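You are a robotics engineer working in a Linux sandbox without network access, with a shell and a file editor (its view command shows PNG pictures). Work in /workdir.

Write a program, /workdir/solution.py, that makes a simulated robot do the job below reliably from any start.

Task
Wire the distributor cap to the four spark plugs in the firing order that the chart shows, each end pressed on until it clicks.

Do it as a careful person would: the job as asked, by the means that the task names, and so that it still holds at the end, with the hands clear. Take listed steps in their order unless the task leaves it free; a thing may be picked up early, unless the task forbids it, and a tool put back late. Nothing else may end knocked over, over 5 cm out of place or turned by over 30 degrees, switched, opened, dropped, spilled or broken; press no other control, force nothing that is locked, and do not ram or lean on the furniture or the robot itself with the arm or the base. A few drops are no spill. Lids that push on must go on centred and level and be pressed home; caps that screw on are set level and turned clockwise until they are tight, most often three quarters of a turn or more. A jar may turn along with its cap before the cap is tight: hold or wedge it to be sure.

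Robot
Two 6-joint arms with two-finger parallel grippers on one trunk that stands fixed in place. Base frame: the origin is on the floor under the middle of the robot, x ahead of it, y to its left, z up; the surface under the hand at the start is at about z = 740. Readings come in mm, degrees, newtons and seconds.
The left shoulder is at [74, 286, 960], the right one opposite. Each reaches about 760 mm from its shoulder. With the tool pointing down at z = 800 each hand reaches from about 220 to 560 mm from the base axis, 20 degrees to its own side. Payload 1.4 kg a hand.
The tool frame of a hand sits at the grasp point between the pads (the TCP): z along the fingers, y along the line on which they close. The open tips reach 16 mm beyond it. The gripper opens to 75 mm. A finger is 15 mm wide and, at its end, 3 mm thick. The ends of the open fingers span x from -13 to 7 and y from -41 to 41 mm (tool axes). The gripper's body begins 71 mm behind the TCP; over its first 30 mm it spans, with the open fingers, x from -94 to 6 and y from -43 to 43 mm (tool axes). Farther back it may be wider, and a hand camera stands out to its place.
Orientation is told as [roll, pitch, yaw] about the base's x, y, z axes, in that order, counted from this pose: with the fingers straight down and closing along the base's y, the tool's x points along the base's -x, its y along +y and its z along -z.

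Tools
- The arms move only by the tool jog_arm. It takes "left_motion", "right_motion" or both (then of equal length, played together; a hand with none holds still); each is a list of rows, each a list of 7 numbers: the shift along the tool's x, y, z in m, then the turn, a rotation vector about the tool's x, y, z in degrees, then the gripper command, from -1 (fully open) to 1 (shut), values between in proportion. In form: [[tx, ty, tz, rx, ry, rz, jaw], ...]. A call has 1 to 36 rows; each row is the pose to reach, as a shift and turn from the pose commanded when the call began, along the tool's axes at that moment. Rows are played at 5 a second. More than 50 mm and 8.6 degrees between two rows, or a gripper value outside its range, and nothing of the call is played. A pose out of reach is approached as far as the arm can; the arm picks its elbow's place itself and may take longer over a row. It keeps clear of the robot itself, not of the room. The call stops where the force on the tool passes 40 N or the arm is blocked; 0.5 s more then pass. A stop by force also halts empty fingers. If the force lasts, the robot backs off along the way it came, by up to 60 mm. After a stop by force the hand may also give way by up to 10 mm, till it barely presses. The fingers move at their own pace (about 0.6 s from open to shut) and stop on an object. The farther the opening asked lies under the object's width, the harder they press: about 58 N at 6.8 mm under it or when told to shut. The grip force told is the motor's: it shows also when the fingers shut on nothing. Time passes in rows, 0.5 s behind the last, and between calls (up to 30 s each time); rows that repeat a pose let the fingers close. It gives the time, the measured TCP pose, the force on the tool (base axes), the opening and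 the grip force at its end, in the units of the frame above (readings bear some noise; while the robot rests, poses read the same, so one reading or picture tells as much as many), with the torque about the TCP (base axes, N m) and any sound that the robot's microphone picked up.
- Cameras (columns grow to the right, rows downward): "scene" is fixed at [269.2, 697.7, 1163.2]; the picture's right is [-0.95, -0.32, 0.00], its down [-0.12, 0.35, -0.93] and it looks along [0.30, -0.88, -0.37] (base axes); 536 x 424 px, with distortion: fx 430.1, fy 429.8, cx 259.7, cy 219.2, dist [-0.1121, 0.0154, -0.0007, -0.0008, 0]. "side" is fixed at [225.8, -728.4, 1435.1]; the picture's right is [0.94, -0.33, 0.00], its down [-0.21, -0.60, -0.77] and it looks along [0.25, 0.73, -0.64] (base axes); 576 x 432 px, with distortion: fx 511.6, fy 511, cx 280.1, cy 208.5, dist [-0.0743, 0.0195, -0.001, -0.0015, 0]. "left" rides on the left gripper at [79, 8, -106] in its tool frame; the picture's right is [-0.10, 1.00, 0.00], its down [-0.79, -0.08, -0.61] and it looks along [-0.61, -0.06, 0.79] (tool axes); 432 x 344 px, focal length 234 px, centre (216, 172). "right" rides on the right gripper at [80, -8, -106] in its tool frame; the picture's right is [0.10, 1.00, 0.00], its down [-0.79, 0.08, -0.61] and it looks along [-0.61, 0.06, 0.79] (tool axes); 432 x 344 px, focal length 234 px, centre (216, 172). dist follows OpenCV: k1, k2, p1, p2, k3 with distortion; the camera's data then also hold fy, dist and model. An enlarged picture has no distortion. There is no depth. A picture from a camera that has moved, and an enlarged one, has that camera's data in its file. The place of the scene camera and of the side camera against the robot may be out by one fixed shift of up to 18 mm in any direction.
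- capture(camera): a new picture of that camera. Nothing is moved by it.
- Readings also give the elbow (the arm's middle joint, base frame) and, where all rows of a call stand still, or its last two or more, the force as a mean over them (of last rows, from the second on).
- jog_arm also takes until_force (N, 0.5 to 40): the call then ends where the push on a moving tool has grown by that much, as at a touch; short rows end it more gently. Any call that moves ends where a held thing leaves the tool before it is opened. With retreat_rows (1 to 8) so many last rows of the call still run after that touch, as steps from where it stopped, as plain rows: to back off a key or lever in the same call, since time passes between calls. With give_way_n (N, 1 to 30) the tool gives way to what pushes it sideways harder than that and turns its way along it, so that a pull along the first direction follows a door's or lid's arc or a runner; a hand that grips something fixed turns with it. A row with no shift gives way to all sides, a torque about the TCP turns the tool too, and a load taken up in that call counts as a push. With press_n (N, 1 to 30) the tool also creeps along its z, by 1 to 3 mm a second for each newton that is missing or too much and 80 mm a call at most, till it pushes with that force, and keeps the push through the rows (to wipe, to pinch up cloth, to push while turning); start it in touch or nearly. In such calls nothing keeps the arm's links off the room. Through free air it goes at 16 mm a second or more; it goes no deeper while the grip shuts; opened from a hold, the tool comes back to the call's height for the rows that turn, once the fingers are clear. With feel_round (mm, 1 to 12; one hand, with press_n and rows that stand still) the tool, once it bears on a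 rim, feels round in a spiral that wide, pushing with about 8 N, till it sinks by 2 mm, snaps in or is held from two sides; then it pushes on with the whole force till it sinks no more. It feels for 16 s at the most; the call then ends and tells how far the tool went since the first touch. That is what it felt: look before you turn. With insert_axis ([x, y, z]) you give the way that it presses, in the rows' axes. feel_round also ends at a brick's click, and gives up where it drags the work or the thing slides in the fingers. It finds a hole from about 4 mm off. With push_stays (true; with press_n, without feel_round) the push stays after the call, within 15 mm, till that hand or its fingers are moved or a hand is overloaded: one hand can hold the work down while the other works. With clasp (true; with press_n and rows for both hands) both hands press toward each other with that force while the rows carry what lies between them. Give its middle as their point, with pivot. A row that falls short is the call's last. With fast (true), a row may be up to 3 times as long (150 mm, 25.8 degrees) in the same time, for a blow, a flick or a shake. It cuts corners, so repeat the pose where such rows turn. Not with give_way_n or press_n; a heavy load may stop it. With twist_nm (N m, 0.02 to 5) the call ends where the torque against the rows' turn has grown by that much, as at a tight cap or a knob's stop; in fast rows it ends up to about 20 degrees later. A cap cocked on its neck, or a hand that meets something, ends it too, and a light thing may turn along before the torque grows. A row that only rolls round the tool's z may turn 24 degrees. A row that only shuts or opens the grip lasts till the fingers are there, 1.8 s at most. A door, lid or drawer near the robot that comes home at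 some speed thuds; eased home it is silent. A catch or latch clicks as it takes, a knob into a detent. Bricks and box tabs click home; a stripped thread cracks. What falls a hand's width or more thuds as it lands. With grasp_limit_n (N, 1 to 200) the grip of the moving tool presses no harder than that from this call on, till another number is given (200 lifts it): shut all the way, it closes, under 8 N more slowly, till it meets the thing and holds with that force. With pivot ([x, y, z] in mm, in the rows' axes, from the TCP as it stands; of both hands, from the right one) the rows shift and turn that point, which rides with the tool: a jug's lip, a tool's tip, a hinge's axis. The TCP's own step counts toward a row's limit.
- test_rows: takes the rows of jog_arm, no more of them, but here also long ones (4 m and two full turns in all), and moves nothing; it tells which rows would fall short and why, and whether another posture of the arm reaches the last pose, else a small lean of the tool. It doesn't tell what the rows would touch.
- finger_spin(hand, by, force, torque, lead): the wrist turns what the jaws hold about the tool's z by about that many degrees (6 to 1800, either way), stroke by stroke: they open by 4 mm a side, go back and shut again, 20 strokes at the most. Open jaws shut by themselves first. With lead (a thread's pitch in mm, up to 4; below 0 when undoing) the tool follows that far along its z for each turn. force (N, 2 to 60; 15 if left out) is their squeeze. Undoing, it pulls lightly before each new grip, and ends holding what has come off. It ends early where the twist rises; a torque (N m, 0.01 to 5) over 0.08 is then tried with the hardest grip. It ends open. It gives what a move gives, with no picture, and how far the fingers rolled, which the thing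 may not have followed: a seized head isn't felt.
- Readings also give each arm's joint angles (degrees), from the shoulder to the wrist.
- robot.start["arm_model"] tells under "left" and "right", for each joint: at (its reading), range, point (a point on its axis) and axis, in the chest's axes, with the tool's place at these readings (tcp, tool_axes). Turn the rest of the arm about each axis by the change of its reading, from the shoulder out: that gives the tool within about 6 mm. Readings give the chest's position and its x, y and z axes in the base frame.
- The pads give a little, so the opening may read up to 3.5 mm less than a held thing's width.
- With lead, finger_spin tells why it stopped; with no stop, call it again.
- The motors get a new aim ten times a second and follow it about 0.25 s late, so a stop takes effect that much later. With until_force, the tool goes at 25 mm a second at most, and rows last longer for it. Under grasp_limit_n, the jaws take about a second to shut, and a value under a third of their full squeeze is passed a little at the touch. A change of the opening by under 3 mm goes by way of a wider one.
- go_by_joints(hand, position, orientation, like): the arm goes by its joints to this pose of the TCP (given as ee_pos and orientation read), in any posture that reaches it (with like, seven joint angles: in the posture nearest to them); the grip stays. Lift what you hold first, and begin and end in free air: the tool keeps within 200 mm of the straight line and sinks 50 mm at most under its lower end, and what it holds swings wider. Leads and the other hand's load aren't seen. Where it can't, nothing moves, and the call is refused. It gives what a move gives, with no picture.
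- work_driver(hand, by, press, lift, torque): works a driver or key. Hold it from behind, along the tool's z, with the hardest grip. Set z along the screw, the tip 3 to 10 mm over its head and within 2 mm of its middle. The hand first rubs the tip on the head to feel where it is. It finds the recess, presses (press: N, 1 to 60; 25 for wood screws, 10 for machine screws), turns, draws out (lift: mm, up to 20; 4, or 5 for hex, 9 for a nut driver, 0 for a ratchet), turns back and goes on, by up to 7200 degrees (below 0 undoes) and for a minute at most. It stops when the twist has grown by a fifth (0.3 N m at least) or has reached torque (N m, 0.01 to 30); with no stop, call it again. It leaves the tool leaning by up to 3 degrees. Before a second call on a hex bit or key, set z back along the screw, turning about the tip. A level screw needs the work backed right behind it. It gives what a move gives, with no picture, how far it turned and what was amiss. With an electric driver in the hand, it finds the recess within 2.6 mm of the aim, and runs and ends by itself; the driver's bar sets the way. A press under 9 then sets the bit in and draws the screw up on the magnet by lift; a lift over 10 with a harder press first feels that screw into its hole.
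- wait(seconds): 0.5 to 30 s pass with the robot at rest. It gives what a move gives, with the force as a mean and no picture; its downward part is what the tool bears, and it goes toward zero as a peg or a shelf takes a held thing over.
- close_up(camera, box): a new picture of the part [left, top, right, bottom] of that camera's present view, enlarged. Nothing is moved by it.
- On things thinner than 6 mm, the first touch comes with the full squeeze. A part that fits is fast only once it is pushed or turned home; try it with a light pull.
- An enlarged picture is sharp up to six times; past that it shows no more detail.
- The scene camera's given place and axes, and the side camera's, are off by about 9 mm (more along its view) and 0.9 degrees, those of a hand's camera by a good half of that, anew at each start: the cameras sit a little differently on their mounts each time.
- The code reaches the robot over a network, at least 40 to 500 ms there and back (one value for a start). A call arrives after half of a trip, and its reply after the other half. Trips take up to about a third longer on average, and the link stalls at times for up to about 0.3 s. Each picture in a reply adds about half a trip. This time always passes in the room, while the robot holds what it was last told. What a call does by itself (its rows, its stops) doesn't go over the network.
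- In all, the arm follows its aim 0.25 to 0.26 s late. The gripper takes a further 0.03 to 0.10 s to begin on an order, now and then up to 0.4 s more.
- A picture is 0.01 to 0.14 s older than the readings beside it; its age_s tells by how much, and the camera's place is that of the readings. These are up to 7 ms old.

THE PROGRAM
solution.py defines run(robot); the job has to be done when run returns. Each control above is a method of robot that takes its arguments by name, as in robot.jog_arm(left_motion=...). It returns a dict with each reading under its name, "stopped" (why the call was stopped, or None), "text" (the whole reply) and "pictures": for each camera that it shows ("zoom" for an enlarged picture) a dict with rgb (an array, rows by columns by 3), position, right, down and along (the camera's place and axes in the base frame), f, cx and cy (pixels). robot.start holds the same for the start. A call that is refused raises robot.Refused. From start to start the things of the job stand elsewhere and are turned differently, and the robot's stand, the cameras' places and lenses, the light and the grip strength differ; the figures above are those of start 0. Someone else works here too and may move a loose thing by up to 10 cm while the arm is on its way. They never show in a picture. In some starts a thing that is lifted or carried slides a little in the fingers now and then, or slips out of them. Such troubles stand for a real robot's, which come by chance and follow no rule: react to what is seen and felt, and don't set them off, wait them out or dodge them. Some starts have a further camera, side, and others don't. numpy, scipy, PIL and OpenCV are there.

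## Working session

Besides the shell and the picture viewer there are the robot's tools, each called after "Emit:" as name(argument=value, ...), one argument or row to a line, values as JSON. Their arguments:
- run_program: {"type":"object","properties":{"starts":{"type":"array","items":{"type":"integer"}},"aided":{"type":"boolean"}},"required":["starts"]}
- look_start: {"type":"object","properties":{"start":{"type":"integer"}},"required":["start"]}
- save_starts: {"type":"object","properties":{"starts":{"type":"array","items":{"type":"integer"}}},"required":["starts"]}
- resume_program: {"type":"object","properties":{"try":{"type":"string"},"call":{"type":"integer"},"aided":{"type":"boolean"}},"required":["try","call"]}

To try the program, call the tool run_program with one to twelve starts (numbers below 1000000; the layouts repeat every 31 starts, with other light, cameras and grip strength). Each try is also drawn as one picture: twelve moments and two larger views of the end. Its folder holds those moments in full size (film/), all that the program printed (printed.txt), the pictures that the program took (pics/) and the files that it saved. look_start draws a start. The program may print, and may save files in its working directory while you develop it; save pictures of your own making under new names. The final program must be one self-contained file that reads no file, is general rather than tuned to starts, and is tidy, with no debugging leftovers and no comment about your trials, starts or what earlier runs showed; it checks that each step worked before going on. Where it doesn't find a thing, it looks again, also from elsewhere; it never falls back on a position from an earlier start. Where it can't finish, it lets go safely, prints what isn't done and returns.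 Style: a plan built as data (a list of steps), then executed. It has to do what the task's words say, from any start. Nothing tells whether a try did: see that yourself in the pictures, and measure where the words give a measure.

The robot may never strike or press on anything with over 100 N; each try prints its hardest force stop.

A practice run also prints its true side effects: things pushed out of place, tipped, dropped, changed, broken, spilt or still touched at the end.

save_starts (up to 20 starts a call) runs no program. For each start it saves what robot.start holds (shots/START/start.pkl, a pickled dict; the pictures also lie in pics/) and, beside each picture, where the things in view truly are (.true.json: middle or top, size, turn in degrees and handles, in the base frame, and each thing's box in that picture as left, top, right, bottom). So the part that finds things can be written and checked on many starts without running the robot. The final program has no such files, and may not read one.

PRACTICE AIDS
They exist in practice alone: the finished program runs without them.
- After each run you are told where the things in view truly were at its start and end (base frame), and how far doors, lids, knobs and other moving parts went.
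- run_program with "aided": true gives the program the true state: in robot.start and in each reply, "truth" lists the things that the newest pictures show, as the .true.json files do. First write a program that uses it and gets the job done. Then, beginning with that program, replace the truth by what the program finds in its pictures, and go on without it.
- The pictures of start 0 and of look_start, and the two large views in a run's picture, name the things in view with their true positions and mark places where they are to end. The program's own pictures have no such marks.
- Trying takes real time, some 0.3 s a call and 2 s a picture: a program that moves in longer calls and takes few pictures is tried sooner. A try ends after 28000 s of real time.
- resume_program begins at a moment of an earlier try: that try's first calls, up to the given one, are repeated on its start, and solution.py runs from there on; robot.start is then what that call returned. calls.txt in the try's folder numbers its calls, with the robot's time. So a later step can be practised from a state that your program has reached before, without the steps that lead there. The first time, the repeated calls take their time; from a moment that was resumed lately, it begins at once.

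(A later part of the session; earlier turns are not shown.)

```bash
cd /workdir && cat dev/src/a_head.py dev/src/e_plan.py
```

```text
"""Wires a distributor cap to four spark plugs, with both hands and by the hands' cameras.

One hand lifts a lead by one end and the other takes the hanging end. Both carry the lead over
the board, and each lines its end up with its post and presses until the end is heard to snap.
Lengths are in mm, angles in degrees and forces in newtons; poses are 4 x 4 matrices.
"""
import re
from collections import Counter, namedtuple
from contextlib import suppress
from functools import partial

import cv2
import numpy as np
from scipy.spatial.transform import Rotation

X_AXIS, Y_AXIS, UP = np.eye(3)
HANDS = ("left", "right")
KINDS = ("black", "orange")
OTHER = {"left": "right", "right": "left", "black": "orange", "orange": "black"}
SIDE = {"left": 1, "right": -1}
TABLE = 740.0


class Trouble(Exception):
    """A step did not work."""


# ---------------------------------------------------------------- geometry

def length(v):
    return np.linalg.norm(v, axis=-1)


def unit(v):
    return np.asarray(v, float) / np.maximum(length(v), 1e-9)[..., None]


def dot(a, b):
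    return (a * b).sum(-1)


def turn(axis, degrees):
    """Rotation matrices about an axis."""
    vectors = np.nan_to_num(np.radians(np.asarray(degrees, float))[..., None] * axis)
    return Rotation.from_rotvec(vectors.reshape(-1, 3)).as_matrix().reshape(vectors.shape + (3,))


def angle_between(a, b):
    return np.degrees(np.arccos(np.clip(dot(unit(a), unit(b)), -1, 1)))


def angle_about(axis, a, b):
    """The signed angle from a to b, seen along an axis."""
    return np.degrees(np.arctan2(dot(axis, np.cross(a, b)), dot(a, b) - dot(a, axis) * dot(b, axis)))


def heading(v):
    return angle_about(UP, X_AXIS, v)


def frame(rotation=np.eye(3), origin=(0, 0, 0)):
    pose = np.zeros(np.broadcast_shapes(np.shape(rotation)[:-2], np.shape(origin)[:-1]) + (4, 4))
    pose[..., :3, :3], pose[..., :3, 3], pose[..., 3, 3] = rotation, origin, 1
    return pose


def shift(by):
    return frame(origin=by)


def inverse(pose):
    return np.linalg.inv(pose)


def rotate(pose, vectors):
    return (pose[..., :3, :3] @ np.asarray(vectors, float)[..., None])[..., 0]


def place(pose, points):
    return rotate(pose, points) + pose[..., :3, 3]


def nudge(step):
    """Pose of a step: three shifts, then a rotation vector."""
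    return frame(turn(step[3:], 1), step[:3])


def step_of(pose):
    return np.r_[pose[:3, 3], np.degrees(Rotation.from_matrix(pose[:3, :3]).as_rotvec())]


def squared_up(columns):
    u, _, v = np.linalg.svd(np.array(columns, float).T)
    return u @ v


def tool_pose(position, pitch=0, yaw=0, roll=0):
    """Tool pose in the robot's own terms; a negative pitch points the fingers ahead."""
    return frame(turn(UP, yaw) @ turn(Y_AXIS, pitch) @ turn(X_AXIS, roll) @ np.diag([-1.0, 1, -1]), position)


def grid(*axes):
    return np.stack(np.meshgrid(*axes, indexing="ij"), -1).reshape(-1, len(axes)).astype(float)


def ramp(x, low, high):
    return np.clip((x - low) / (high - low), 0, 1)


def scatter_of(*sigmas):
    return np.diag(np.square(np.array(sigmas, float)))
# ---------------------------------------------------------------- finding room to move

# In the tool's frame: the held end and the way to the lead's other leg.
# Then by how much the middle and the axis of the hanging end were seen to differ from what HANG tells.
Hold = namedtuple("Hold", "kind end beside miss", defaults=[np.zeros((2, 3))])
# For tilts of a held end: how far ahead and how far down the other end hangs, and its own tilt.
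HANG = np.array([[0, 2, 25, 3], [18, 30, 35, 14], [38, 54, 65, 21], [64, 65, 115, 28], [91, 70, 167, 36]])
LONGEST_SPAN = 220
# The usual and the greatest slant at which an end is taken in the air.
AIR_SLANTS = {"black": (74, 80), "orange": (66, 69)}
# Where each hand usually holds a lead out to the other, in the board's frame.
MEETINGS = {"left": (-195, 270, 280), "right": (-195, 60, 280)}
# Ways to hold it out, as a bent lead may be in the taker's way: the held end's tilt and its roll about its length,
# the angle between the hands' bearings, the leniency in that angle, and by how much the taker's slant is raised.
Variant = namedtuple("Variant", "tilt roll angle leniency extra_slant")
VARIANTS = [Variant(52, 0, 100, 170, 0), Variant(52, 0, 160, 20, 4), Variant(52, 45, 100, 50, 4), Variant(52, -45, 100, 50, 4),
            Variant(68, 0, 55, 20, 4), Variant(70, 45, 140, 50, 4), Variant(70, -45, 140, 50, 4)]
# The robot's crossbeam and the arms' feet on it, in the base frame.
BODY = [((-400, -450, 795), (175, 450, 848)), ((-400, -450, 848), (120, 450, 1000))]
# Balls (x, y, z, radius) in the tool's frame that fill a finger, from its inner face, and the rest of a hand.
FINGER_BALLS = [(-3, 2, 8, 8), (-6, 2, -12, 12), (-13, 2, -34, 17), (-14, 2, -58, 20), (-46, 2, -58, 18)]
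HAND_BALLS = [(x, side * y, z, r) for side in (1, -1) for x, y, z, r in ((-72, 22, -88, 23), (-16, 22, -88, 23), (-85, 34, -80, 12))]
HAND_BALLS += [(-44, 0, -125, 38), (-44, 0, -166, 42), (40, 0, -112, 14)]
HOUSING = ((-94, -43, -200), (6, 43, -71))


def grip(slant, height=MIDDLE[2]):
    """The tool's pose in an end's frame: the fingers come along its x, `slant` degrees off its length."""
    return frame(turn(Y_AXIS, 180 - slant), height * UP)


def back(distance):
    return shift((0, 0, -distance))


def centred(end):
    """An end's pose in the tool's frame once the fingers have shut on it."""
    return end_pose(place(end, MIDDLE) * [1, 0, 1], unit(end[:3, 2] * [1, 0, 1]), UP)


def level(held):
    """The level frame at an end's middle whose x is the way that the end leans."""
    return frame(turn(UP, heading(held[..., :3, 2])), place(held, MIDDLE))


def hanging_end(tool, hold):
    """The middle and the axis of the free end of a lead that hangs from a tool."""
    held, beside = tool @ hold.end, rotate(tool, hold.beside)
    far, low, lean = (np.interp(angle_between(held[..., :3, 2], UP), HANG[:, 0], column)[..., None] for column in HANG.T[1:])
    middle = place(level(held), far * X_AXIS - low * UP + hold.miss[0]) + 41 * beside
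    return middle, unit(rotate(level(held), turn(Y_AXIS, lean[..., 0]) @ UP + hold.miss[1]) + 0.1 * beside)


def leg(middle, axis):
    """Points on the cable as it leaves an end and sags."""
    runs = np.arange(20.0, 141, 20)[:, None]
    middle, axis = middle[..., None, :], axis[..., None, :]
    return middle + (23 + runs) * axis - 0.003 * runs ** 2 * (UP - axis[..., 2:] * axis)


def grip_in_air(middle, axis, bearing, slant):
    return end_pose(middle, axis, turn(UP, bearing) @ X_AXIS) @ grip(slant, 22)


def minimise(cost, mean, spread, rounds=9, count=160):
    """Random search that narrows down on the lowest cost; `cost` takes many trials at once."""
    chance, best = np.random.default_rng(0), np.array(mean, float)
    for _ in range(rounds):
        trials = np.vstack([best, mean + spread * chance.standard_normal((count, len(best)))])
        costs = cost(trials)
        elite = trials[np.argsort(costs)[:count // 8]]
        best, mean, spread = elite[0], elite.mean(0), 0.3 * np.asarray(spread) + 0.7 * elite.std(0)
    return best


def distance_to(boxes, points):
    """Distance from points to the nearest of some boxes; below zero inside one."""
    boxes, points = np.array(boxes, float), points[..., None, :]
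    out = np.maximum(boxes[:, 0] - points, points - boxes[:, 1])
    return (length(np.maximum(out, 0)) + np.minimum(out.max(-1), 0)).min(-1)


class Mover:
    """Knows what the hands hold and what stands on the board, and finds ways and places that keep clear."""

    def __init__(self, rig):
        self.rig, self.holds, self.wired = rig, {}, []

    def balls(self, hand, angles, opening=None):
        """The tool's pose, and centres and radii of balls that fill the forearm, the hand and the end in it."""
        tool, joints, _ = self.rig.chains[hand].forward(angles)
        half = 9 if hand in self.holds else (opening or self.rig.openings[hand]) / 2
        own = [(x, side * (half + y), z, r) for side in (1, -1) for x, y, z, r in FINGER_BALLS]
        own += HAND_BALLS + [(79, 8 * SIDE[hand], -106, 18)]
        if hand in self.holds:
            own += [(*place(self.holds[hand].end, z * UP), 10) for z in (6, 50)]
        own = np.array(own)
        forearm = joints[..., 3:4, :] + np.linspace(0, 1, 4)[:, None] * (joints[..., 2:3, :] - joints[..., 3:4, :])
        return tool, np.concatenate([forearm, place(tool[..., None, :, :], own[:, :3])], -2), np.r_[[45] * 4, own[:, 3]]

    def distance(self, points, solids=SOLIDS):
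        """Distance from points to the things on and by the table, the leads that are set included."""
        board = self.rig.board()
        arches = [np.array([TOWERS[cylinder], PLUGS[cylinder]]) for cylinder in self.wired]
        boxes = solids + [((*arch.min(0) - 15, 0), (*arch.max(0) + 15, ARCH_HEIGHT)) for arch in arches]
        return np.minimum(distance_to(boxes, place(inverse(board), points)), distance_to([BENCH], points - board[:3, 3]))

    def body_gap(self, hand, aim):
        """How far a commanded posture keeps from the robot's own body."""
        _, centres, radii = self.balls(hand, aim)
        return (distance_to(BODY, centres) - radii)[..., 4:].min(-1)

    def freedom(self, hand, angles):
        """Degrees to the nearest joint limit, or mm to the robot's body if those are fewer."""
        aim, (low, high) = self.rig.aim(hand, angles), self.rig.chains[hand].limits.T
        return np.minimum(np.minimum(aim - low, high - aim).min(-1), self.body_gap(hand, aim))

    def posture(self, hand, tool):
        """The joint angles for a tool pose, and by how many mm they fall short of it."""
        chain = self.rig.chains[hand]
        angles = chain.solve(tool)
        return angles, length((chain.forward(angles)[0] - tool)[..., :3, 3])

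    def leeway(self, hand, tool):
        """The arm's freedom at a tool pose; below zero where the pose is out of reach."""
        angles, short = self.posture(hand, tool)
        return np.where(short > 0.5, -short, self.freedom(hand, angles))

    def first_in_reach(self, hand, tools, enough=2):
        """The first of some tool poses that leaves enough leeway, else the one that leaves most."""
        return tools[np.minimum(self.leeway(hand, np.array(tools)), enough).argmax()]

    def force_for(self, hand, tool, push):
        """A force that presses down with `push`, and ahead no more than is needed to aim clear of the robot's body.

        Also tells how far the aim then keeps from that body.
        """
        forces = np.arange(13)[:, None] * (turn(UP, -20 * SIDE[hand]) @ X_AXIS) - push * UP
        gaps = self.body_gap(hand, self.rig.aim(hand, self.posture(hand, tool)[0][..., None, :], forces))
        return forces[np.minimum(gaps, 5).argmax(-1)], gaps.max(-1)

    def margins(self, postures, taking=False):
        """How well postures of the two arms keep clear, in several respects; from 1 on, all is well."""
        found, bodies = [], {hand: self.balls(hand, angles) for hand, angles in postures.items()}
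        for hand, (tool, centres, radii) in bodies.items():
            found += [self.freedom(hand, postures[hand]) / 10, (self.distance(centres) - radii).min(-1) / 25]
            if list(self.holds) == [hand]:
                held, (middle, axis) = tool @ self.holds[hand].end, hanging_end(tool, self.holds[hand])
                cable = np.concatenate([leg(place(held, MIDDLE), held[..., :3, 2]), leg(middle, axis)], -2)
                free_tool, free_centres, free_radii = bodies[OTHER[hand]]
                near = cable[..., :7, :] if taking else np.concatenate([cable, middle[..., None, :]], -2)
                found += [(self.distance(middle) - 28) / 25, (distance_to(BODY, middle) - 28) / 25,
                          distance_to([HOUSING], place(inverse(free_tool)[..., None, :, :], cable)).min(-1) / 35,
                          (length(near[..., None, :] - free_centres[..., None, :, :]) - free_radii).min((-1, -2)) / 35]
        (tool, centres, radii), (other_tool, other_centres, other_radii) = bodies.values()
        gaps = length(centres[..., None, :] - other_centres[..., None, :, :]) - radii[:, None] - other_radii
        found.append(gaps.min((-1, -2)) / 25)
        if len(self.holds) == 2:
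            found.append(1 + (LONGEST_SPAN - length((tool - other_tool)[..., :3, 3])) / 20)
        return np.stack(np.broadcast_arrays(*found), -1)

    def travel(self, goals, pace=36.0):
        """Takes tools to poses by their joints, swerving as far as is needed to keep clear."""
        starts = {hand: self.rig.angles(hand) for hand in HANDS}
        ends = {**starts, **{hand: self.posture(hand, goal)[0] for hand, goal in goals.items()}}
        wanted = np.minimum(np.minimum(self.margins(starts), self.margins(ends)), 1)

        def postures(swerves, shares):
            shares, by = shares[:, None], dict(zip(goals, np.split(swerves, len(goals), -1)))
            return {hand: starts[hand] + shares * (ends[hand] - starts[hand]) + 4 * shares * (1 - shares) * by[hand][..., None, :]
                    if hand in goals else starts[hand] for hand in HANDS}

        def cost(swerves):
            lack = np.maximum(wanted - self.margins(postures(swerves, np.linspace(0, 1, 12)[1:-1])), 0)
            return (lack ** 2).sum((-1, -2)) + (swerves ** 2).sum(-1) / 60 ** 2

        swerve = np.zeros(6 * len(goals))
        if cost(swerve) > 0.05:
            swerve = minimise(cost, swerve, 15, count=100)

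        def way(hand, shares):
            return self.rig.chains[hand].forward(postures(swerve, shares)[hand])[0]

        self.rig.follow({hand: partial(way, hand) for hand in goals}, pace)

    def meeting(self, holder, variant, near=None):
        """How to hold a lead so that the other hand can take its hanging end, the two tools' poses for that and its cost.

        A meeting is the held end's x, y and z over the board, its tilt, the holder's bearing, the angle from that
        to the taker's bearing, and the taker's slant. It keeps close to the variant, and closer still to `near`.
        """
        taker, hold = OTHER[holder], self.holds[holder]
        slant, steepest = np.add(AIR_SLANTS[OTHER[hold.kind]], variant.extra_slant)
        usual = np.r_[MEETINGS[holder], variant.tilt, np.array([-0.65, 1]) * SIDE[holder] * variant.angle, slant]

        def poses(meetings):
            axes = turn(UP, meetings[..., 4]) @ turn(Y_AXIS, meetings[..., 3]) @ turn(UP, variant.roll)
            tool = frame(axes, place(self.rig.board(), meetings[..., :3])) @ shift(-MIDDLE) @ inverse(hold.end)
            return tool, grip_in_air(*hanging_end(tool, hold), meetings[..., 4] + meetings[..., 5], meetings[..., 6])

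        def cost(meetings):
            tool, taking = poses(meetings)
            held, held_short = self.posture(holder, tool)
            taken, taken_short = self.posture(taker, np.array([taking, taking @ back(50), taking @ back(110)]))
            margins = self.margins({holder: held, taker: taken}, taking=True)
            lack = np.maximum(1.1 - margins, 0) + 4 * np.maximum(0.6 - margins, 0)
            habit = (((meetings - usual) / (150, 600, 250, 30, 250, variant.leniency, 15)) ** 2).sum(-1)
            stay = 0 if near is None else (((meetings - near) / (60, 60, 60, 12, 40, 100, 50)) ** 2).sum(-1)
            return (lack ** 2).sum((0, -1)) + held_short + taken_short.sum(0) + habit + stay + np.maximum(meetings[..., 6] - steepest, 0)

        spread = np.array([40, 70, 35, 10, 25, 25, 3.0])
        best = minimise(cost, usual, spread, 12) if near is None else minimise(cost, near, spread / 3)
        return (best, *poses(best), cost(best[None])[0])
```

```bash
cd /workdir && cat dev/src/f_job.py | head -280
```

```text
# ---------------------------------------------------------------- the job

# Which hand sets an end of a cylinder's lead; the usual, least and greatest bearing of its fingers;
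# and how far from the post it comes down, so as to miss the leads that are set.
Stance = namedtuple("Stance", "hand usual least greatest away")
STANCES = {1: {"black": Stance("right", 68, 40, 100, (0, 0)), "orange": Stance("left", -26, -76, 10, (0, 0))},
           3: {"black": Stance("left", -72, -100, -50, (10, 40)), "orange": Stance("right", 20, -10, 76, (-35, -10))},
           4: {"black": Stance("left", -86, -110, -50, (0, 0)), "orange": Stance("right", 20, -10, 80, (-35, -10))},
           2: {"black": Stance("right", 86, 50, 110, (0, -20)), "orange": Stance("left", -22, -48, 10, (-50, -5))}}
# Where a left hand looks at the board from: a place in the board's frame, pitch and yaw.
OUTLOOKS = [((-210, 130, 230), -10, -15), ((-170, 110, 190), -5, -45), ((-170, 70, 200), -45, -35)]
# Where a left hand looks for leads from, round by round: x, y from the cap, z and pitch.
SURVEYS = [[(260, 240, 980, 5), (400, 240, 980, 5)], [(250, 170, 1030, 10), (480, 260, 980, -10), (320, 320, 980, 5)]]
CARRY_HEIGHT = 280
PASSING_GAP = {"black": 35, "orange": 70}
HELD_WIDTHS = (12, 19.5)
HANDY_SLANTS = {"black": (50, 86), "orange": (50, 79)}
ENTERED_DEPTH = {"black": 2.8, "orange": 4}
TILT_DOUBT = {"black": 8, "orange": 4}
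MOST_TROUBLES = 15


def lying(end):
    """An end's frame turned about its axis so that its x points down."""
    return end_pose(place(end, MIDDLE), end[:3, 2])


def apart(end, other):
    return length(place(end, MIDDLE) - place(other, MIDDLE))


def handy(hold):
    """Whether an end is held so that it can be set upright on its post."""
    slant, height = angle_between(hold.end[:3, 2], -UP), inverse(hold.end)[2, 3]
    least, greatest = HANDY_SLANTS[hold.kind]
    return hold.end[0, 2] < 0 and least < slant < greatest and 12 < height < 36


class Job:
    """The steps of the job. Each checks its result and raises Trouble if it is amiss; each can be repeated."""

    def __init__(self, robot):
        self.rig = Rig(robot)
        self.mover = Mover(self.rig)
        self.holds, self.wired = self.mover.holds, self.mover.wired
        self.boards = {}            # the board's pose as each hand saw it last
        self.bearings = {}
        self.ways = {}              # the way by which each hand has gone down to the board
        self.failed_picks = []      # ends that could not be picked up
        self.variants = {}          # the ways of holding the lead out that have not failed yet, for each hand

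    def resting(self, hand):
        return tool_pose((290, 300 * SIDE[hand], 1010))

    def rest(self, hands=HANDS):
        self.mover.travel({hand: self.resting(hand) for hand in hands})

    def find_the_board(self):
        """Finds the board roughly by the fixed cameras, then exactly by each hand, which also calibrates it."""
        rig = self.rig
        fixed = [name for name in rig.robot.start["pictures"] if name not in HANDS]
        for cameras in (fixed, HANDS):
            pictures = [rig.call("capture", camera=name)["pictures"][name] for name in cameras]
            rough, score = find_board([View(picture, balance=white_balance(picture["rgb"])) for picture in pictures])
            rig.forget(*rough)
            if score > 0.3:
                break
        else:
            raise Trouble("no camera shows the board")
        for hand in HANDS:
            rig.sight_fingers(hand, rig.look(hand))
        self.rest()
        for hand in HANDS[::-1]:
            seen = 0
            for at, pitch, yaw in OUTLOOKS:
                outlook = rig.board() @ tool_pose(np.multiply(at, (1, SIDE[hand], 1)), pitch, SIDE[hand] * yaw)
                if self.mover.leeway(hand, outlook) > 1:
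                    self.mover.travel({hand: outlook})
                    seen += rig.sight_board(hand, [rig.look(hand)]) is not None
            self.rest([hand])
            if not seen:
                raise Trouble(f"the {hand} hand did not see the board")

    # ---- picking a lead up

    def survey(self, places):
        """The ends that lie about, as (kind, pose, how plainly it is seen)."""
        found, cap_y = [], self.rig.board()[1, 3]
        for x, y, z, pitch in places:
            self.mover.travel({hand: self.mover.first_in_reach(hand, [
                tool_pose((x - 20 * k, cap_y + SIDE[hand] * (y - 8 * k), z), pitch - 5 * k) for k in range(6)]) for hand in HANDS})
            for hand in HANDS:
                view = self.rig.look(hand)
                found += [(kind, *end) for kind in KINDS for end in self.lying_ends(view, kind)]
        return found

    def loose(self, view, kind, end):
        """Whether what a view shows of an end is not one that is on its post already."""
        posts = [place(self.rig.board(), post_top(cylinder, kind) + 10 * UP) for cylinder in self.wired]
        return all(angle_between(place(end, MIDDLE) - view.pose[:3, 3], post - view.pose[:3, 3]) > 4 for post in posts)

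    def lying_ends(self, view, kind):
        fits = [locate(ENDS[kind], view, end, doubt_of(end, view, 3, 6, 6))
                for end in spot_lying(view, kind) if self.loose(view, kind, end)]
        return [(lying(end), support) for end, support in fits if support > 0.55]

    def grip_on_table(self, hand, end):
        """The best way for a hand to grip a lying end, as its cost and the tool's pose in the end's frame."""
        slants = np.array([62, 70, 78, 90, 105, 118])
        grips = np.array([grip(slant) @ frame(turn(UP, spin)) for spin in (0, 180) for slant in slants])
        tools = shift(np.array([0, 30, 60])[:, None, None] * UP) @ end @ grips
        _, centres, radii = self.mover.balls(hand, self.mover.posture(hand, tools)[0], 45)
        gaps = (self.mover.distance(centres, SOLIDS[2:]) - radii).min((0, -1))
        lack = 6 * np.maximum(3 - self.mover.leeway(hand, tools).min(0), 0) + np.maximum(8 - gaps, 0)
        costs = np.r_[0, 0.8, 2.5, 5, 6.5, 8, slants / 10 + 4] + lack
        return costs.min(), grips[costs.argmin()]

    def effort(self, cylinder, kind, end, support):
        """How hard it would be to lift a cylinder's lead by this end."""
        hand = STANCES[cylinder][kind].hand
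        across = max(-SIDE[hand] * place(inverse(self.rig.board()) @ end, MIDDLE)[1], 0)
        tried = sum(apart(end, other) < 25 for other in self.failed_picks)
        return self.grip_on_table(hand, end)[0] + 3 * (kind == "black") + across / 20 + 4 * tried + 20 * max(0.7 - support, 0)

    def choose_end(self, cylinder):
        """The end to lift: plainly seen, easy to grip, and of a lead that would be no easier for a later cylinder."""
        later, ends = FIRING_ORDER[FIRING_ORDER.index(cylinder) + 1:], []
        for places in SURVEYS:
            ends += self.survey(places)
            efforts = [self.effort(cylinder, *seen) for seen in ends]
            if min(efforts, default=np.inf) < 15:
                break
        if min(efforts, default=np.inf) > 45:
            raise Trouble("no loose lead was found within reach")

        def put_off(kind, end):
            lead = [seen for seen in ends if apart(seen[1], end) < (15 if seen[0] == kind else 60)]
            return min([self.effort(number, *seen) for number in later for seen in lead] + [12])

        scores = [effort - 0.6 * put_off(kind, end) for effort, (kind, end, _) in zip(efforts, ends)]
        return ends[np.argmin(scores)][:2]

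    def pick_up(self, cylinder):
        if self.holds:
            return
        rig = self.rig
        kind, end = self.choose_end(cylinder)
        hand = STANCES[cylinder][kind].hand
        self.failed_picks.append(end)
        self.variants = {holder: list(VARIANTS) for holder in HANDS}
        rig.openings[hand] = OPENING
        tool = end @ self.grip_on_table(hand, end)[1]
        above = self.mover.first_in_reach(hand, [shift(rise * UP) @ tool for rise in (110, 90, 70)])
        self.mover.travel({hand: above, OTHER[hand]: self.resting(OTHER[hand])})
        view = rig.look(hand)
        ends = [seen for seen, _ in self.lying_ends(view, kind) if apart(seen, end) < 40]
        if not ends:
            raise Trouble(f"the {kind} end is no longer where it was seen")
        end = min(ends, key=partial(apart, end))
        cost, hold = self.grip_on_table(hand, end)
        if cost > 30:
            raise Trouble(f"there is no room to grip the {kind} end")
        left, right = room_beside(view, end)
        rig.openings[hand] = left + right
        hold = shift((-5.5, (left - right) / 2, 0)) @ hold
        rig.move({hand: shift(35 * UP) @ end @ hold}, within=3)
        end = self.look_closely(hand, kind, end)
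        rig.move({hand: shift(10 * UP) @ end @ hold}, within=1.5)
        rig.move({hand: end @ hold}, pace=8, touching=True)
        self.shut_on(hand, kind, end, np.cross(end[:3, 2], UP) * (1 if kind == "black" else -1))
        self.failed_picks.pop()
        self.lift(hand)

    def look_closely(self, hand, kind, end):
        """Finds an end anew near its last place, or a little farther off if it has moved."""
        def near(guess):
            view = self.rig.zoom(hand, place(guess, MIDDLE), 2.3)
            return measure(ENDS, kind, view, guess, doubt_of(guess, view, 6, 10, TILT_DOUBT[kind]))

        fits, middle = [near(end)], place(end, MIDDLE)
        if fits[0][1] < 0.65:
            view = self.rig.look(hand)
            spots = spot_lying(view, kind) if middle[2] < TABLE + 40 else spot_hanging(view, kind, middle)
            fits += [near(shift(place(spotted, MIDDLE) - middle) @ end) for spotted in spots if apart(spotted, end) < 45]
        end, support = max(fits, key=lambda found: found[1])
        if support < 0.5:
            raise Trouble(f"the {kind} end is not seen well from close by")
        return lying(end)

    def shut_on(self, hand, kind, end, beside):
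        to_tool = inverse(self.rig.tool(hand))
        self.rig.set_jaws({hand: 0})
        self.holds[hand] = Hold(kind, centred(to_tool @ end), rotate(to_tool, beside))
        self.check_holds()

    def lost(self):
        return [hand for hand in self.holds if not HELD_WIDTHS[0] < self.rig.width(hand) < HELD_WIDTHS[1]]

    def check_holds(self):
        for hand in self.lost():
            raise Trouble(f"the {hand} hand does not hold the {self.holds[hand].kind} end")

    def lift(self, hand):
        """Lifts a lying end and tips it up, so that the lead leaves the table without being dragged."""
        rig, held = self.rig, self.holds[hand].end
        end = rig.tool(hand) @ held
        ahead = unit(end[:3, 2] * [1, 1, 0])
        rig.move({hand: self.mover.first_in_reach(hand, [shift(70 * UP + far * ahead) @ rig.tool(hand) for far in (15, 0)])}, pace=20)
        ends = [frame(turn(np.cross(ahead, UP), tip) @ end[:3, :3], end[:3, 3] + 230 * UP + far * ahead)
                for tip in (45, 30, 15, 0) for far in (70, 35, 0)]
        rig.move({hand: self.mover.first_in_reach(hand, ends @ inverse(held), 5)}, pace=25)
        self.check_holds()

    # ---- getting an end into each hand

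    def share(self, cylinder):
        """The free hand takes the hanging end; a hand whose grip is unfit for the board takes its end anew."""
        for _ in range(4):
            awkward = [hand for hand, hold in self.holds.items() if not (handy(hold) and self.choose_bearing(cylinder, hold.kind))]
            if len(self.holds) == 2 and not awkward:
                return
            if len(self.holds) == 2:
                self.open_and_leave(awkward[:1])
                self.retire(awkward[0])
            holder, = self.holds
            variant = self.next_variant(holder)
            self.take_hanging_end(holder, *self.present(holder, variant))
            self.variants[holder].insert(0, variant)
        raise Trouble("the lead was not gripped well")

    def next_variant(self, holder):
        """The next way of holding the lead out that there is room for; without one, the lead is laid down."""
        self.holds[holder], self.rig.openings[OTHER[holder]] = self.holds[holder]._replace(miss=np.zeros((2, 3))), 55
        while self.variants[holder]:
            variant = self.variants[holder].pop(0)
            if self.mover.meeting(holder, variant)[-1] < 2.5:
                return variant
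        self.lay_down()
        raise Trouble("the hanging end could not be taken, so the lead was laid down")

    def present(self, holder, variant):
        """Holds the lead out to the free hand; returns the hanging end and the bearing and slant to take it at."""
        rig, taker, hold = self.rig, OTHER[holder], self.holds[holder]
        meeting, holding, taking, cost = self.mover.meeting(holder, variant)
        self.mover.travel({holder: holding}, pace=30)
        for _ in range(3):
            self.mover.travel({holder: holding, taker: taking @ back(110)}, pace=30)
            rig.call("wait", seconds=1.2)
            self.check_holds()
            end, tool = self.find_hanging_end(holder), rig.tool(holder)
            miss = np.array([place(end, MIDDLE), end[:3, 2]]) - hanging_end(tool, hold)
            self.holds[holder] = hold._replace(miss=miss @ level(tool @ hold.end)[:3, :3])
            before, (meeting, holding, taking, cost) = meeting, self.mover.meeting(holder, variant, meeting)
            if cost > 5:
                raise Trouble("there is no room to take the hanging end")
            if length(meeting[:5] - before[:5]) < 15:
                break
        return end, meeting[4] + meeting[5], meeting[6]

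    def take_hanging_end(self, holder, end, bearing, slant):
        """Comes up to the hanging end in stages; the longer it dodges, the less exactly it has to sit."""
        rig, taker, kind = self.rig, OTHER[holder], OTHER[self.holds[holder].kind]
        rig.openings[taker] = 46
        for distance, slack in ((80, 0), (40, 0), (0, 0), (0, 0.5), (0, 1)):
            rig.move({taker: grip_in_air(place(end, MIDDLE), end[:3, 2], bearing, slant) @ back(distance)}, pace=18)
            end = self.look_closely(taker, kind, end)
            held = inverse(rig.tool(taker)) @ end
            errors = np.r_[place(held, MIDDLE), angle_between(held[:3, 2], -UP) - slant]
            if (np.abs(errors) < np.array([6, 11, 5, 4]) + slack * np.array([2, 3, 6, 6])).all():
                break
        else:
            raise Trouble(f"the hanging {kind} end did not come between the fingers")
        across = np.cross(end[:3, 2], (rig.tool(holder) - end)[:3, 3])
        self.shut_on(taker, kind, end, unit(np.cross(across, end[:3, 2])))

    def find_hanging_end(self, holder):
        """The pose of the hanging end, from both hands' cameras or, failing that, from one."""
        tool, hold = self.rig.tool(holder), self.holds[holder]
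        kind, expected, sightings = OTHER[hold.kind], hanging_end(tool, hold)[0], []
        for hand in HANDS:
```

```bash
cd /workdir && cat dev/src/f_job.py | tail -n +281
```

```text
            view = self.rig.look(hand)
            fits = [locate(ENDS[kind], view, end, doubt_of(end, view, 4, 30, 10))
                    for end in spot_hanging(view, kind, expected) if self.loose(view, kind, end)]
            sightings.append([(view.pose[:3, 3], end, support) for end, support in fits
                              if support > 0.4 and length(place(end, MIDDLE) - expected) < 130])
        pairs = [(one[2] + other[2], *triangulate(*one[:2], *other[:2])) for one in sightings[0] for other in sightings[1]]
        pairs = [(support - miss / 30, end) for support, end, miss in pairs if miss < 25]
        if pairs:
            return max(pairs, key=lambda pair: pair[0])[1]
        eye, end, support = max(sum(sightings, []), key=lambda sighting: sighting[2], default=(None, None, 0))
        if support < 0.55:
            raise Trouble(f"the hanging {kind} end was not seen")
        normal = unit(np.cross(place(end, MIDDLE) - eye, end[:3, 2]))
        axis = hanging_end(tool, hold._replace(miss=np.zeros((2, 3))))[1]
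        return end_pose(place(end, MIDDLE), unit(axis - normal * dot(normal, axis)))

    def open_and_leave(self, hands):
        rig = self.rig
        for hand in hands:
            self.holds.pop(hand, None)
        rig.set_jaws(dict.fromkeys(hands, 34))
        if any(rig.width(hand) < 24 for hand in hands):
            rig.set_jaws(dict.fromkeys(hands, 40))
        rig.move({hand: self.mover.first_in_reach(hand, [rig.tool(hand) @ back(far) for far in (50, 44, 38, 32)])
                  for hand in hands}, pace=18, touching=True)

    def retire(self, hand):
        """Draws an empty hand back from the lead that the other holds, and takes it to its resting place."""
        backs = [self.rig.tool(hand) @ back(far) for far in (70, 50, 30, 0)]
        self.rig.move({hand: self.mover.first_in_reach(hand, backs)}, pace=20, touching=True)
        self.rest([hand])

    # ---- setting its ends

    def over_post(self, cylinder, kind, gap, aside=(0, 0)):
        """The tool's pose that holds an end upright, `gap` mm over its post and `aside` from it in the end's axes."""
        hand = STANCES[cylinder][kind].hand
        post = self.boards.get(hand, self.rig.board()) @ frame(turn(UP, self.bearings[kind]), post_top(cylinder, kind))
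        return post @ shift((*aside, gap)) @ inverse(self.holds[hand].end)

    def tip(self, cylinder, kind):
        """Where a held end's tip is, from the top of its post and in the axes of `over_post`."""
        hand = STANCES[cylinder][kind].hand
        held = self.holds[hand].end
        return (inverse(self.over_post(cylinder, kind, 0) @ held) @ self.rig.tool(hand) @ held)[:3, 3]

    def way_down(self, cylinder, kind):
        """Tool poses that lead down beside the leads that are set, and then in over the post."""
        away = shift(rotate(self.rig.board(), (*STANCES[cylinder][kind].away, 0)))
        high, low = (self.over_post(cylinder, kind, gap) for gap in (CARRY_HEIGHT - POST_TOP[kind], PASSING_GAP[kind]))
        return [away @ high, away @ low, low]

    def choose_bearing(self, cylinder, kind):
        """Turns a hand's stance so that the arm has room to move and to press; tells whether there is such room."""
        hand, usual, least, greatest, _ = STANCES[cylinder][kind]
        self.bearings[kind] = bearings = np.arange(least, greatest + 1, 2)
        tools = np.array([*self.way_down(cylinder, kind), self.over_post(cylinder, kind, -SEATED_DEPTH[kind])])
        leeways, (forces, gaps) = self.mover.leeway(hand, tools).min(0), self.mover.force_for(hand, tools[-1], 22)
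        best = np.argmax(np.minimum(leeways, 10) + np.minimum(gaps, 5) - 1.5 * length(forces[:, :2]) - np.abs(bearings - usual) / 8)
        self.bearings[kind] = bearings[best]
        return leeways[best] > -5 and gaps[best] > -12

    def carry(self, cylinder):
        ways = {stance.hand: self.way_down(cylinder, kind) for kind, stance in STANCES[cylinder].items()}
        self.mover.travel({hand: way[0] for hand, way in ways.items()}, pace=28)
        self.check_holds()
        self.ways = ways
        for stage in (1, 2):
            self.rig.move({hand: way[stage] for hand, way in ways.items()}, pace=22)
        self.rig.move({stance.hand: self.over_post(cylinder, kind, 25) for kind, stance in STANCES[cylinder].items()}, pace=18)
        self.check_holds()

    def line_up(self, cylinder, kind):
        """Measures the board and the held end in the same pictures."""
        rig, hand = self.rig, STANCES[cylinder][kind].hand
        hold = self.holds[hand]
        views = [rig.look(hand), rig.zoom(hand, place(rig.tool(hand) @ hold.end, (0, 0, 12)), 2.2)]
        board = rig.sight_board(hand, views, self.wired)
        if board is not None:
            self.boards[hand] = board
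        if hand not in self.boards:
            raise Trouble("the board was not recognised from close by")
        end, support = measure(HELD_ENDS, kind, views[1], rig.tool(hand) @ hold.end, scatter_of(4, 0.8, 3, 2.5, 7, 0.01))
        if support < 0.3:
            raise Trouble(f"the {kind} end is not seen in the {hand} hand")
        self.holds[hand] = hold._replace(end=inverse(rig.tool(hand)) @ end)
        if not handy(self.holds[hand]):
            raise Trouble(f"the {kind} end sits badly in the {hand} hand")

    def on_post(self, cylinder, kind, least, most):
        """Whether a held end is in line with its post and has gone onto it by between `least` and `most`."""
        tip = self.tip(cylinder, kind)
        return length(tip[:2]) < 5.5 and least < -tip[2] < most

    def enter(self, cylinder, kind):
        """Lowers an end until it has sunk onto its post; where it rests on the rim, tries a little aside."""
        rig, hand = self.rig, STANCES[cylinder][kind].hand
        gaps, pushes = np.array([(3, 0), (2, 0), (1, 0), (0, 0.5), (-2, 1), (-4, 2), (-5, 3), (-6, 4), (-6, 4), (-6, 4)]).T
        for aside in ((0, 0), (0, 0), (2.5, 0), (-2.5, 0), (5, 0), (-5, 0)):
            rig.move({hand: self.over_post(cylinder, kind, 6, aside)}, pace=8, within=3)
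            self.line_up(cylinder, kind)
            if length(self.tip(cylinder, kind)[:2] - aside) > 4:
                continue
            path = np.array([self.over_post(cylinder, kind, gap, aside) for gap in gaps])
            rig.play({hand: path}, -pushes[:, None] * UP, touching=True)
            self.check_holds()
            if self.on_post(cylinder, kind, ENTERED_DEPTH[kind], SEATED_DEPTH[kind] + 2):
                return
        raise Trouble(f"the {kind} end did not find its post")

    def press(self, cylinder, kind):
        """Presses an end until it clicks, rocking it if need be; one that was not heard must be home and bear a light pull."""
        rig, hand, depth = self.rig, STANCES[cylinder][kind].hand, SEATED_DEPTH[kind]
        if not self.on_post(cylinder, kind, 1, depth + 2):
            self.enter(cylinder, kind)
        held, aside = self.holds[hand].end, self.tip(cylinder, kind)[:2]
        for push, lean in ((19, 0), (24, -7), (24, 7), (29, 0)):
            home = self.over_post(cylinder, kind, -depth, aside) @ held @ frame(turn(Y_AXIS, lean)) @ inverse(held)
            forces = np.array([0.5, 1, 1, 1])[:, None] * self.mover.force_for(hand, home, push)[0]
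            heard = rig.play({hand: np.array([home] * 4)}, forces, touching=True)
            heard += rig.play({hand: np.array([home] * 2)}, touching=True)
            if "snap" in heard:
                return
        rig.play({hand: np.array([home] * 4)}, 4 * UP, touching=True)
        if not self.on_post(cylinder, kind, depth - 2.5, depth + 2.5):
            raise Trouble(f"the {kind} end did not click")
        rig.play({hand: np.array([home] * 2)}, touching=True)

    def let_go(self, cylinder):
        if cylinder not in self.wired:
            self.wired.append(cylinder)
            self.open_and_leave(HANDS)
        self.withdraw()

    def withdraw(self):
        """Takes the hands up from the board the way they came; empty ones keep back from the posts."""
        ways, self.ways, self.boards = self.ways, {}, {}
        for stage in (2, 1, 0) if ways else ():
            goals = {hand: way[stage] if hand in self.holds else self.mover.first_in_reach(hand, [way[stage] @ back(far) for far in (40, 20, 0)])
                     for hand, way in ways.items()}
            self.rig.move(goals, pace=25, touching=True)

    def rise(self, hands, height):
        """Takes hands straight up to a height over the table, or as far as they reach."""
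        rig, shares = self.rig, np.array([1, 0.8, 0.6, 0.4, 0.2])[:, None]
        rig.move({hand: self.mover.first_in_reach(hand, shift(shares * max(TABLE + height - rig.tool(hand)[2, 3], 0) * UP) @ rig.tool(hand), 0)
                  for hand in hands}, pace=25, touching=True)

    # ---- when something goes wrong

    def pull_off(self, hand):
        """Draws a held end up off its post, no harder than is needed."""
        rig, hold = self.rig, self.holds[hand]
        tool = rig.tool(hand)
        for pull in (5, 10, 15, 20, 25):
            if (rig.tool(hand) @ hold.end)[2, 3] > rig.board()[2, 3] + POST_TOP[hold.kind] + 2:
                return
            rig.play({hand: np.array([tool] * 4)}, pull * UP, touching=True)

    def recover(self):
        """Opens hands that have lost their end, and brings the lead and the hands back into free air."""
        rig, lost = self.rig, self.lost()
        for hand in lost:
            del self.holds[hand]
        if lost:
            rig.set_jaws(dict.fromkeys(lost, 45))
        if self.ways:
            for hand in self.holds:
                self.pull_off(hand)
            self.withdraw()
        if len(self.holds) == 1:
            self.retire(OTHER[next(iter(self.holds))])
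        self.rise(self.holds or HANDS, 330 if self.holds else 230)

    def lay_down(self):
        """Puts a held lead back on the table beside the board."""
        rig, hand = self.rig, next(iter(self.holds))
        if OTHER[hand] in self.holds:
            self.open_and_leave([OTHER[hand]])
        held, at = self.holds[hand].end, np.array([310, rig.board()[1, 3] + 230 * SIDE[hand], TABLE + 24])
        ends = end_pose(at, turn(UP, [0, 30, -30, 60, -60]) @ X_AXIS)
        down = self.mover.first_in_reach(hand, ends @ inverse(held))
        self.mover.travel({hand: shift(200 * UP) @ down, OTHER[hand]: self.resting(OTHER[hand])})
        rig.move({hand: down}, pace=20, touching=True)
        if self.holds[hand].kind == "black":
            self.failed_picks.append(down @ held)
        self.open_and_leave([hand])
        self.rise([hand], 230)

    def give_up(self):
        """Lays a held lead down, lets go and takes the hands away, as far as each of these can be done."""
        with suppress(Trouble):
            self.recover()
        with suppress(Trouble):
            if self.holds:
                self.lay_down()
        with suppress(Trouble):
            self.holds.clear()
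            self.rig.set_jaws(dict.fromkeys(HANDS, OPENING))
            self.rest()


Step = namedtuple("Step", "action cylinder kind", defaults=[None, None])


def make_plan():
    """The job as a list of steps."""
    plan = [Step("find_the_board")]
    for cylinder in FIRING_ORDER:
        plan += [Step(action, cylinder) for action in ("pick_up", "share", "carry")]
        plan += [Step(action, cylinder, kind) for action in ("line_up", "enter", "press") for kind in KINDS]
        plan += [Step("let_go", cylinder)]
    return plan + [Step("rest")]


def execute(job, plan):
    """Does the steps in turn. After trouble it goes back to the first step for that cylinder."""
    at, upset, troubles = 0, False, Counter()
    while at < len(plan):
        step = plan[at]
        try:
            if upset:
                job.recover()
            getattr(job, step.action)(*(argument for argument in step[1:] if argument))
            at, upset = at + 1, False
        except Trouble as trouble:
            print(" ".join(str(part) for part in step if part) + f": {trouble}")
            upset, troubles[step.cylinder] = True, troubles[step.cylinder] + 1
            if troubles[step.cylinder] > MOST_TROUBLES:
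                raise
            while at and step.cylinder and step.action != "let_go" and plan[at - 1].cylinder == step.cylinder:
                at -= 1


def run(robot):
    job = Job(robot)
    try:
        execute(job, make_plan())
    except Trouble:
        job.give_up()
    missing = [str(cylinder) for cylinder in FIRING_ORDER if cylinder not in job.wired]
    print("Not wired: cylinder " + ", ".join(missing) if missing else "All four leads are on.")
```

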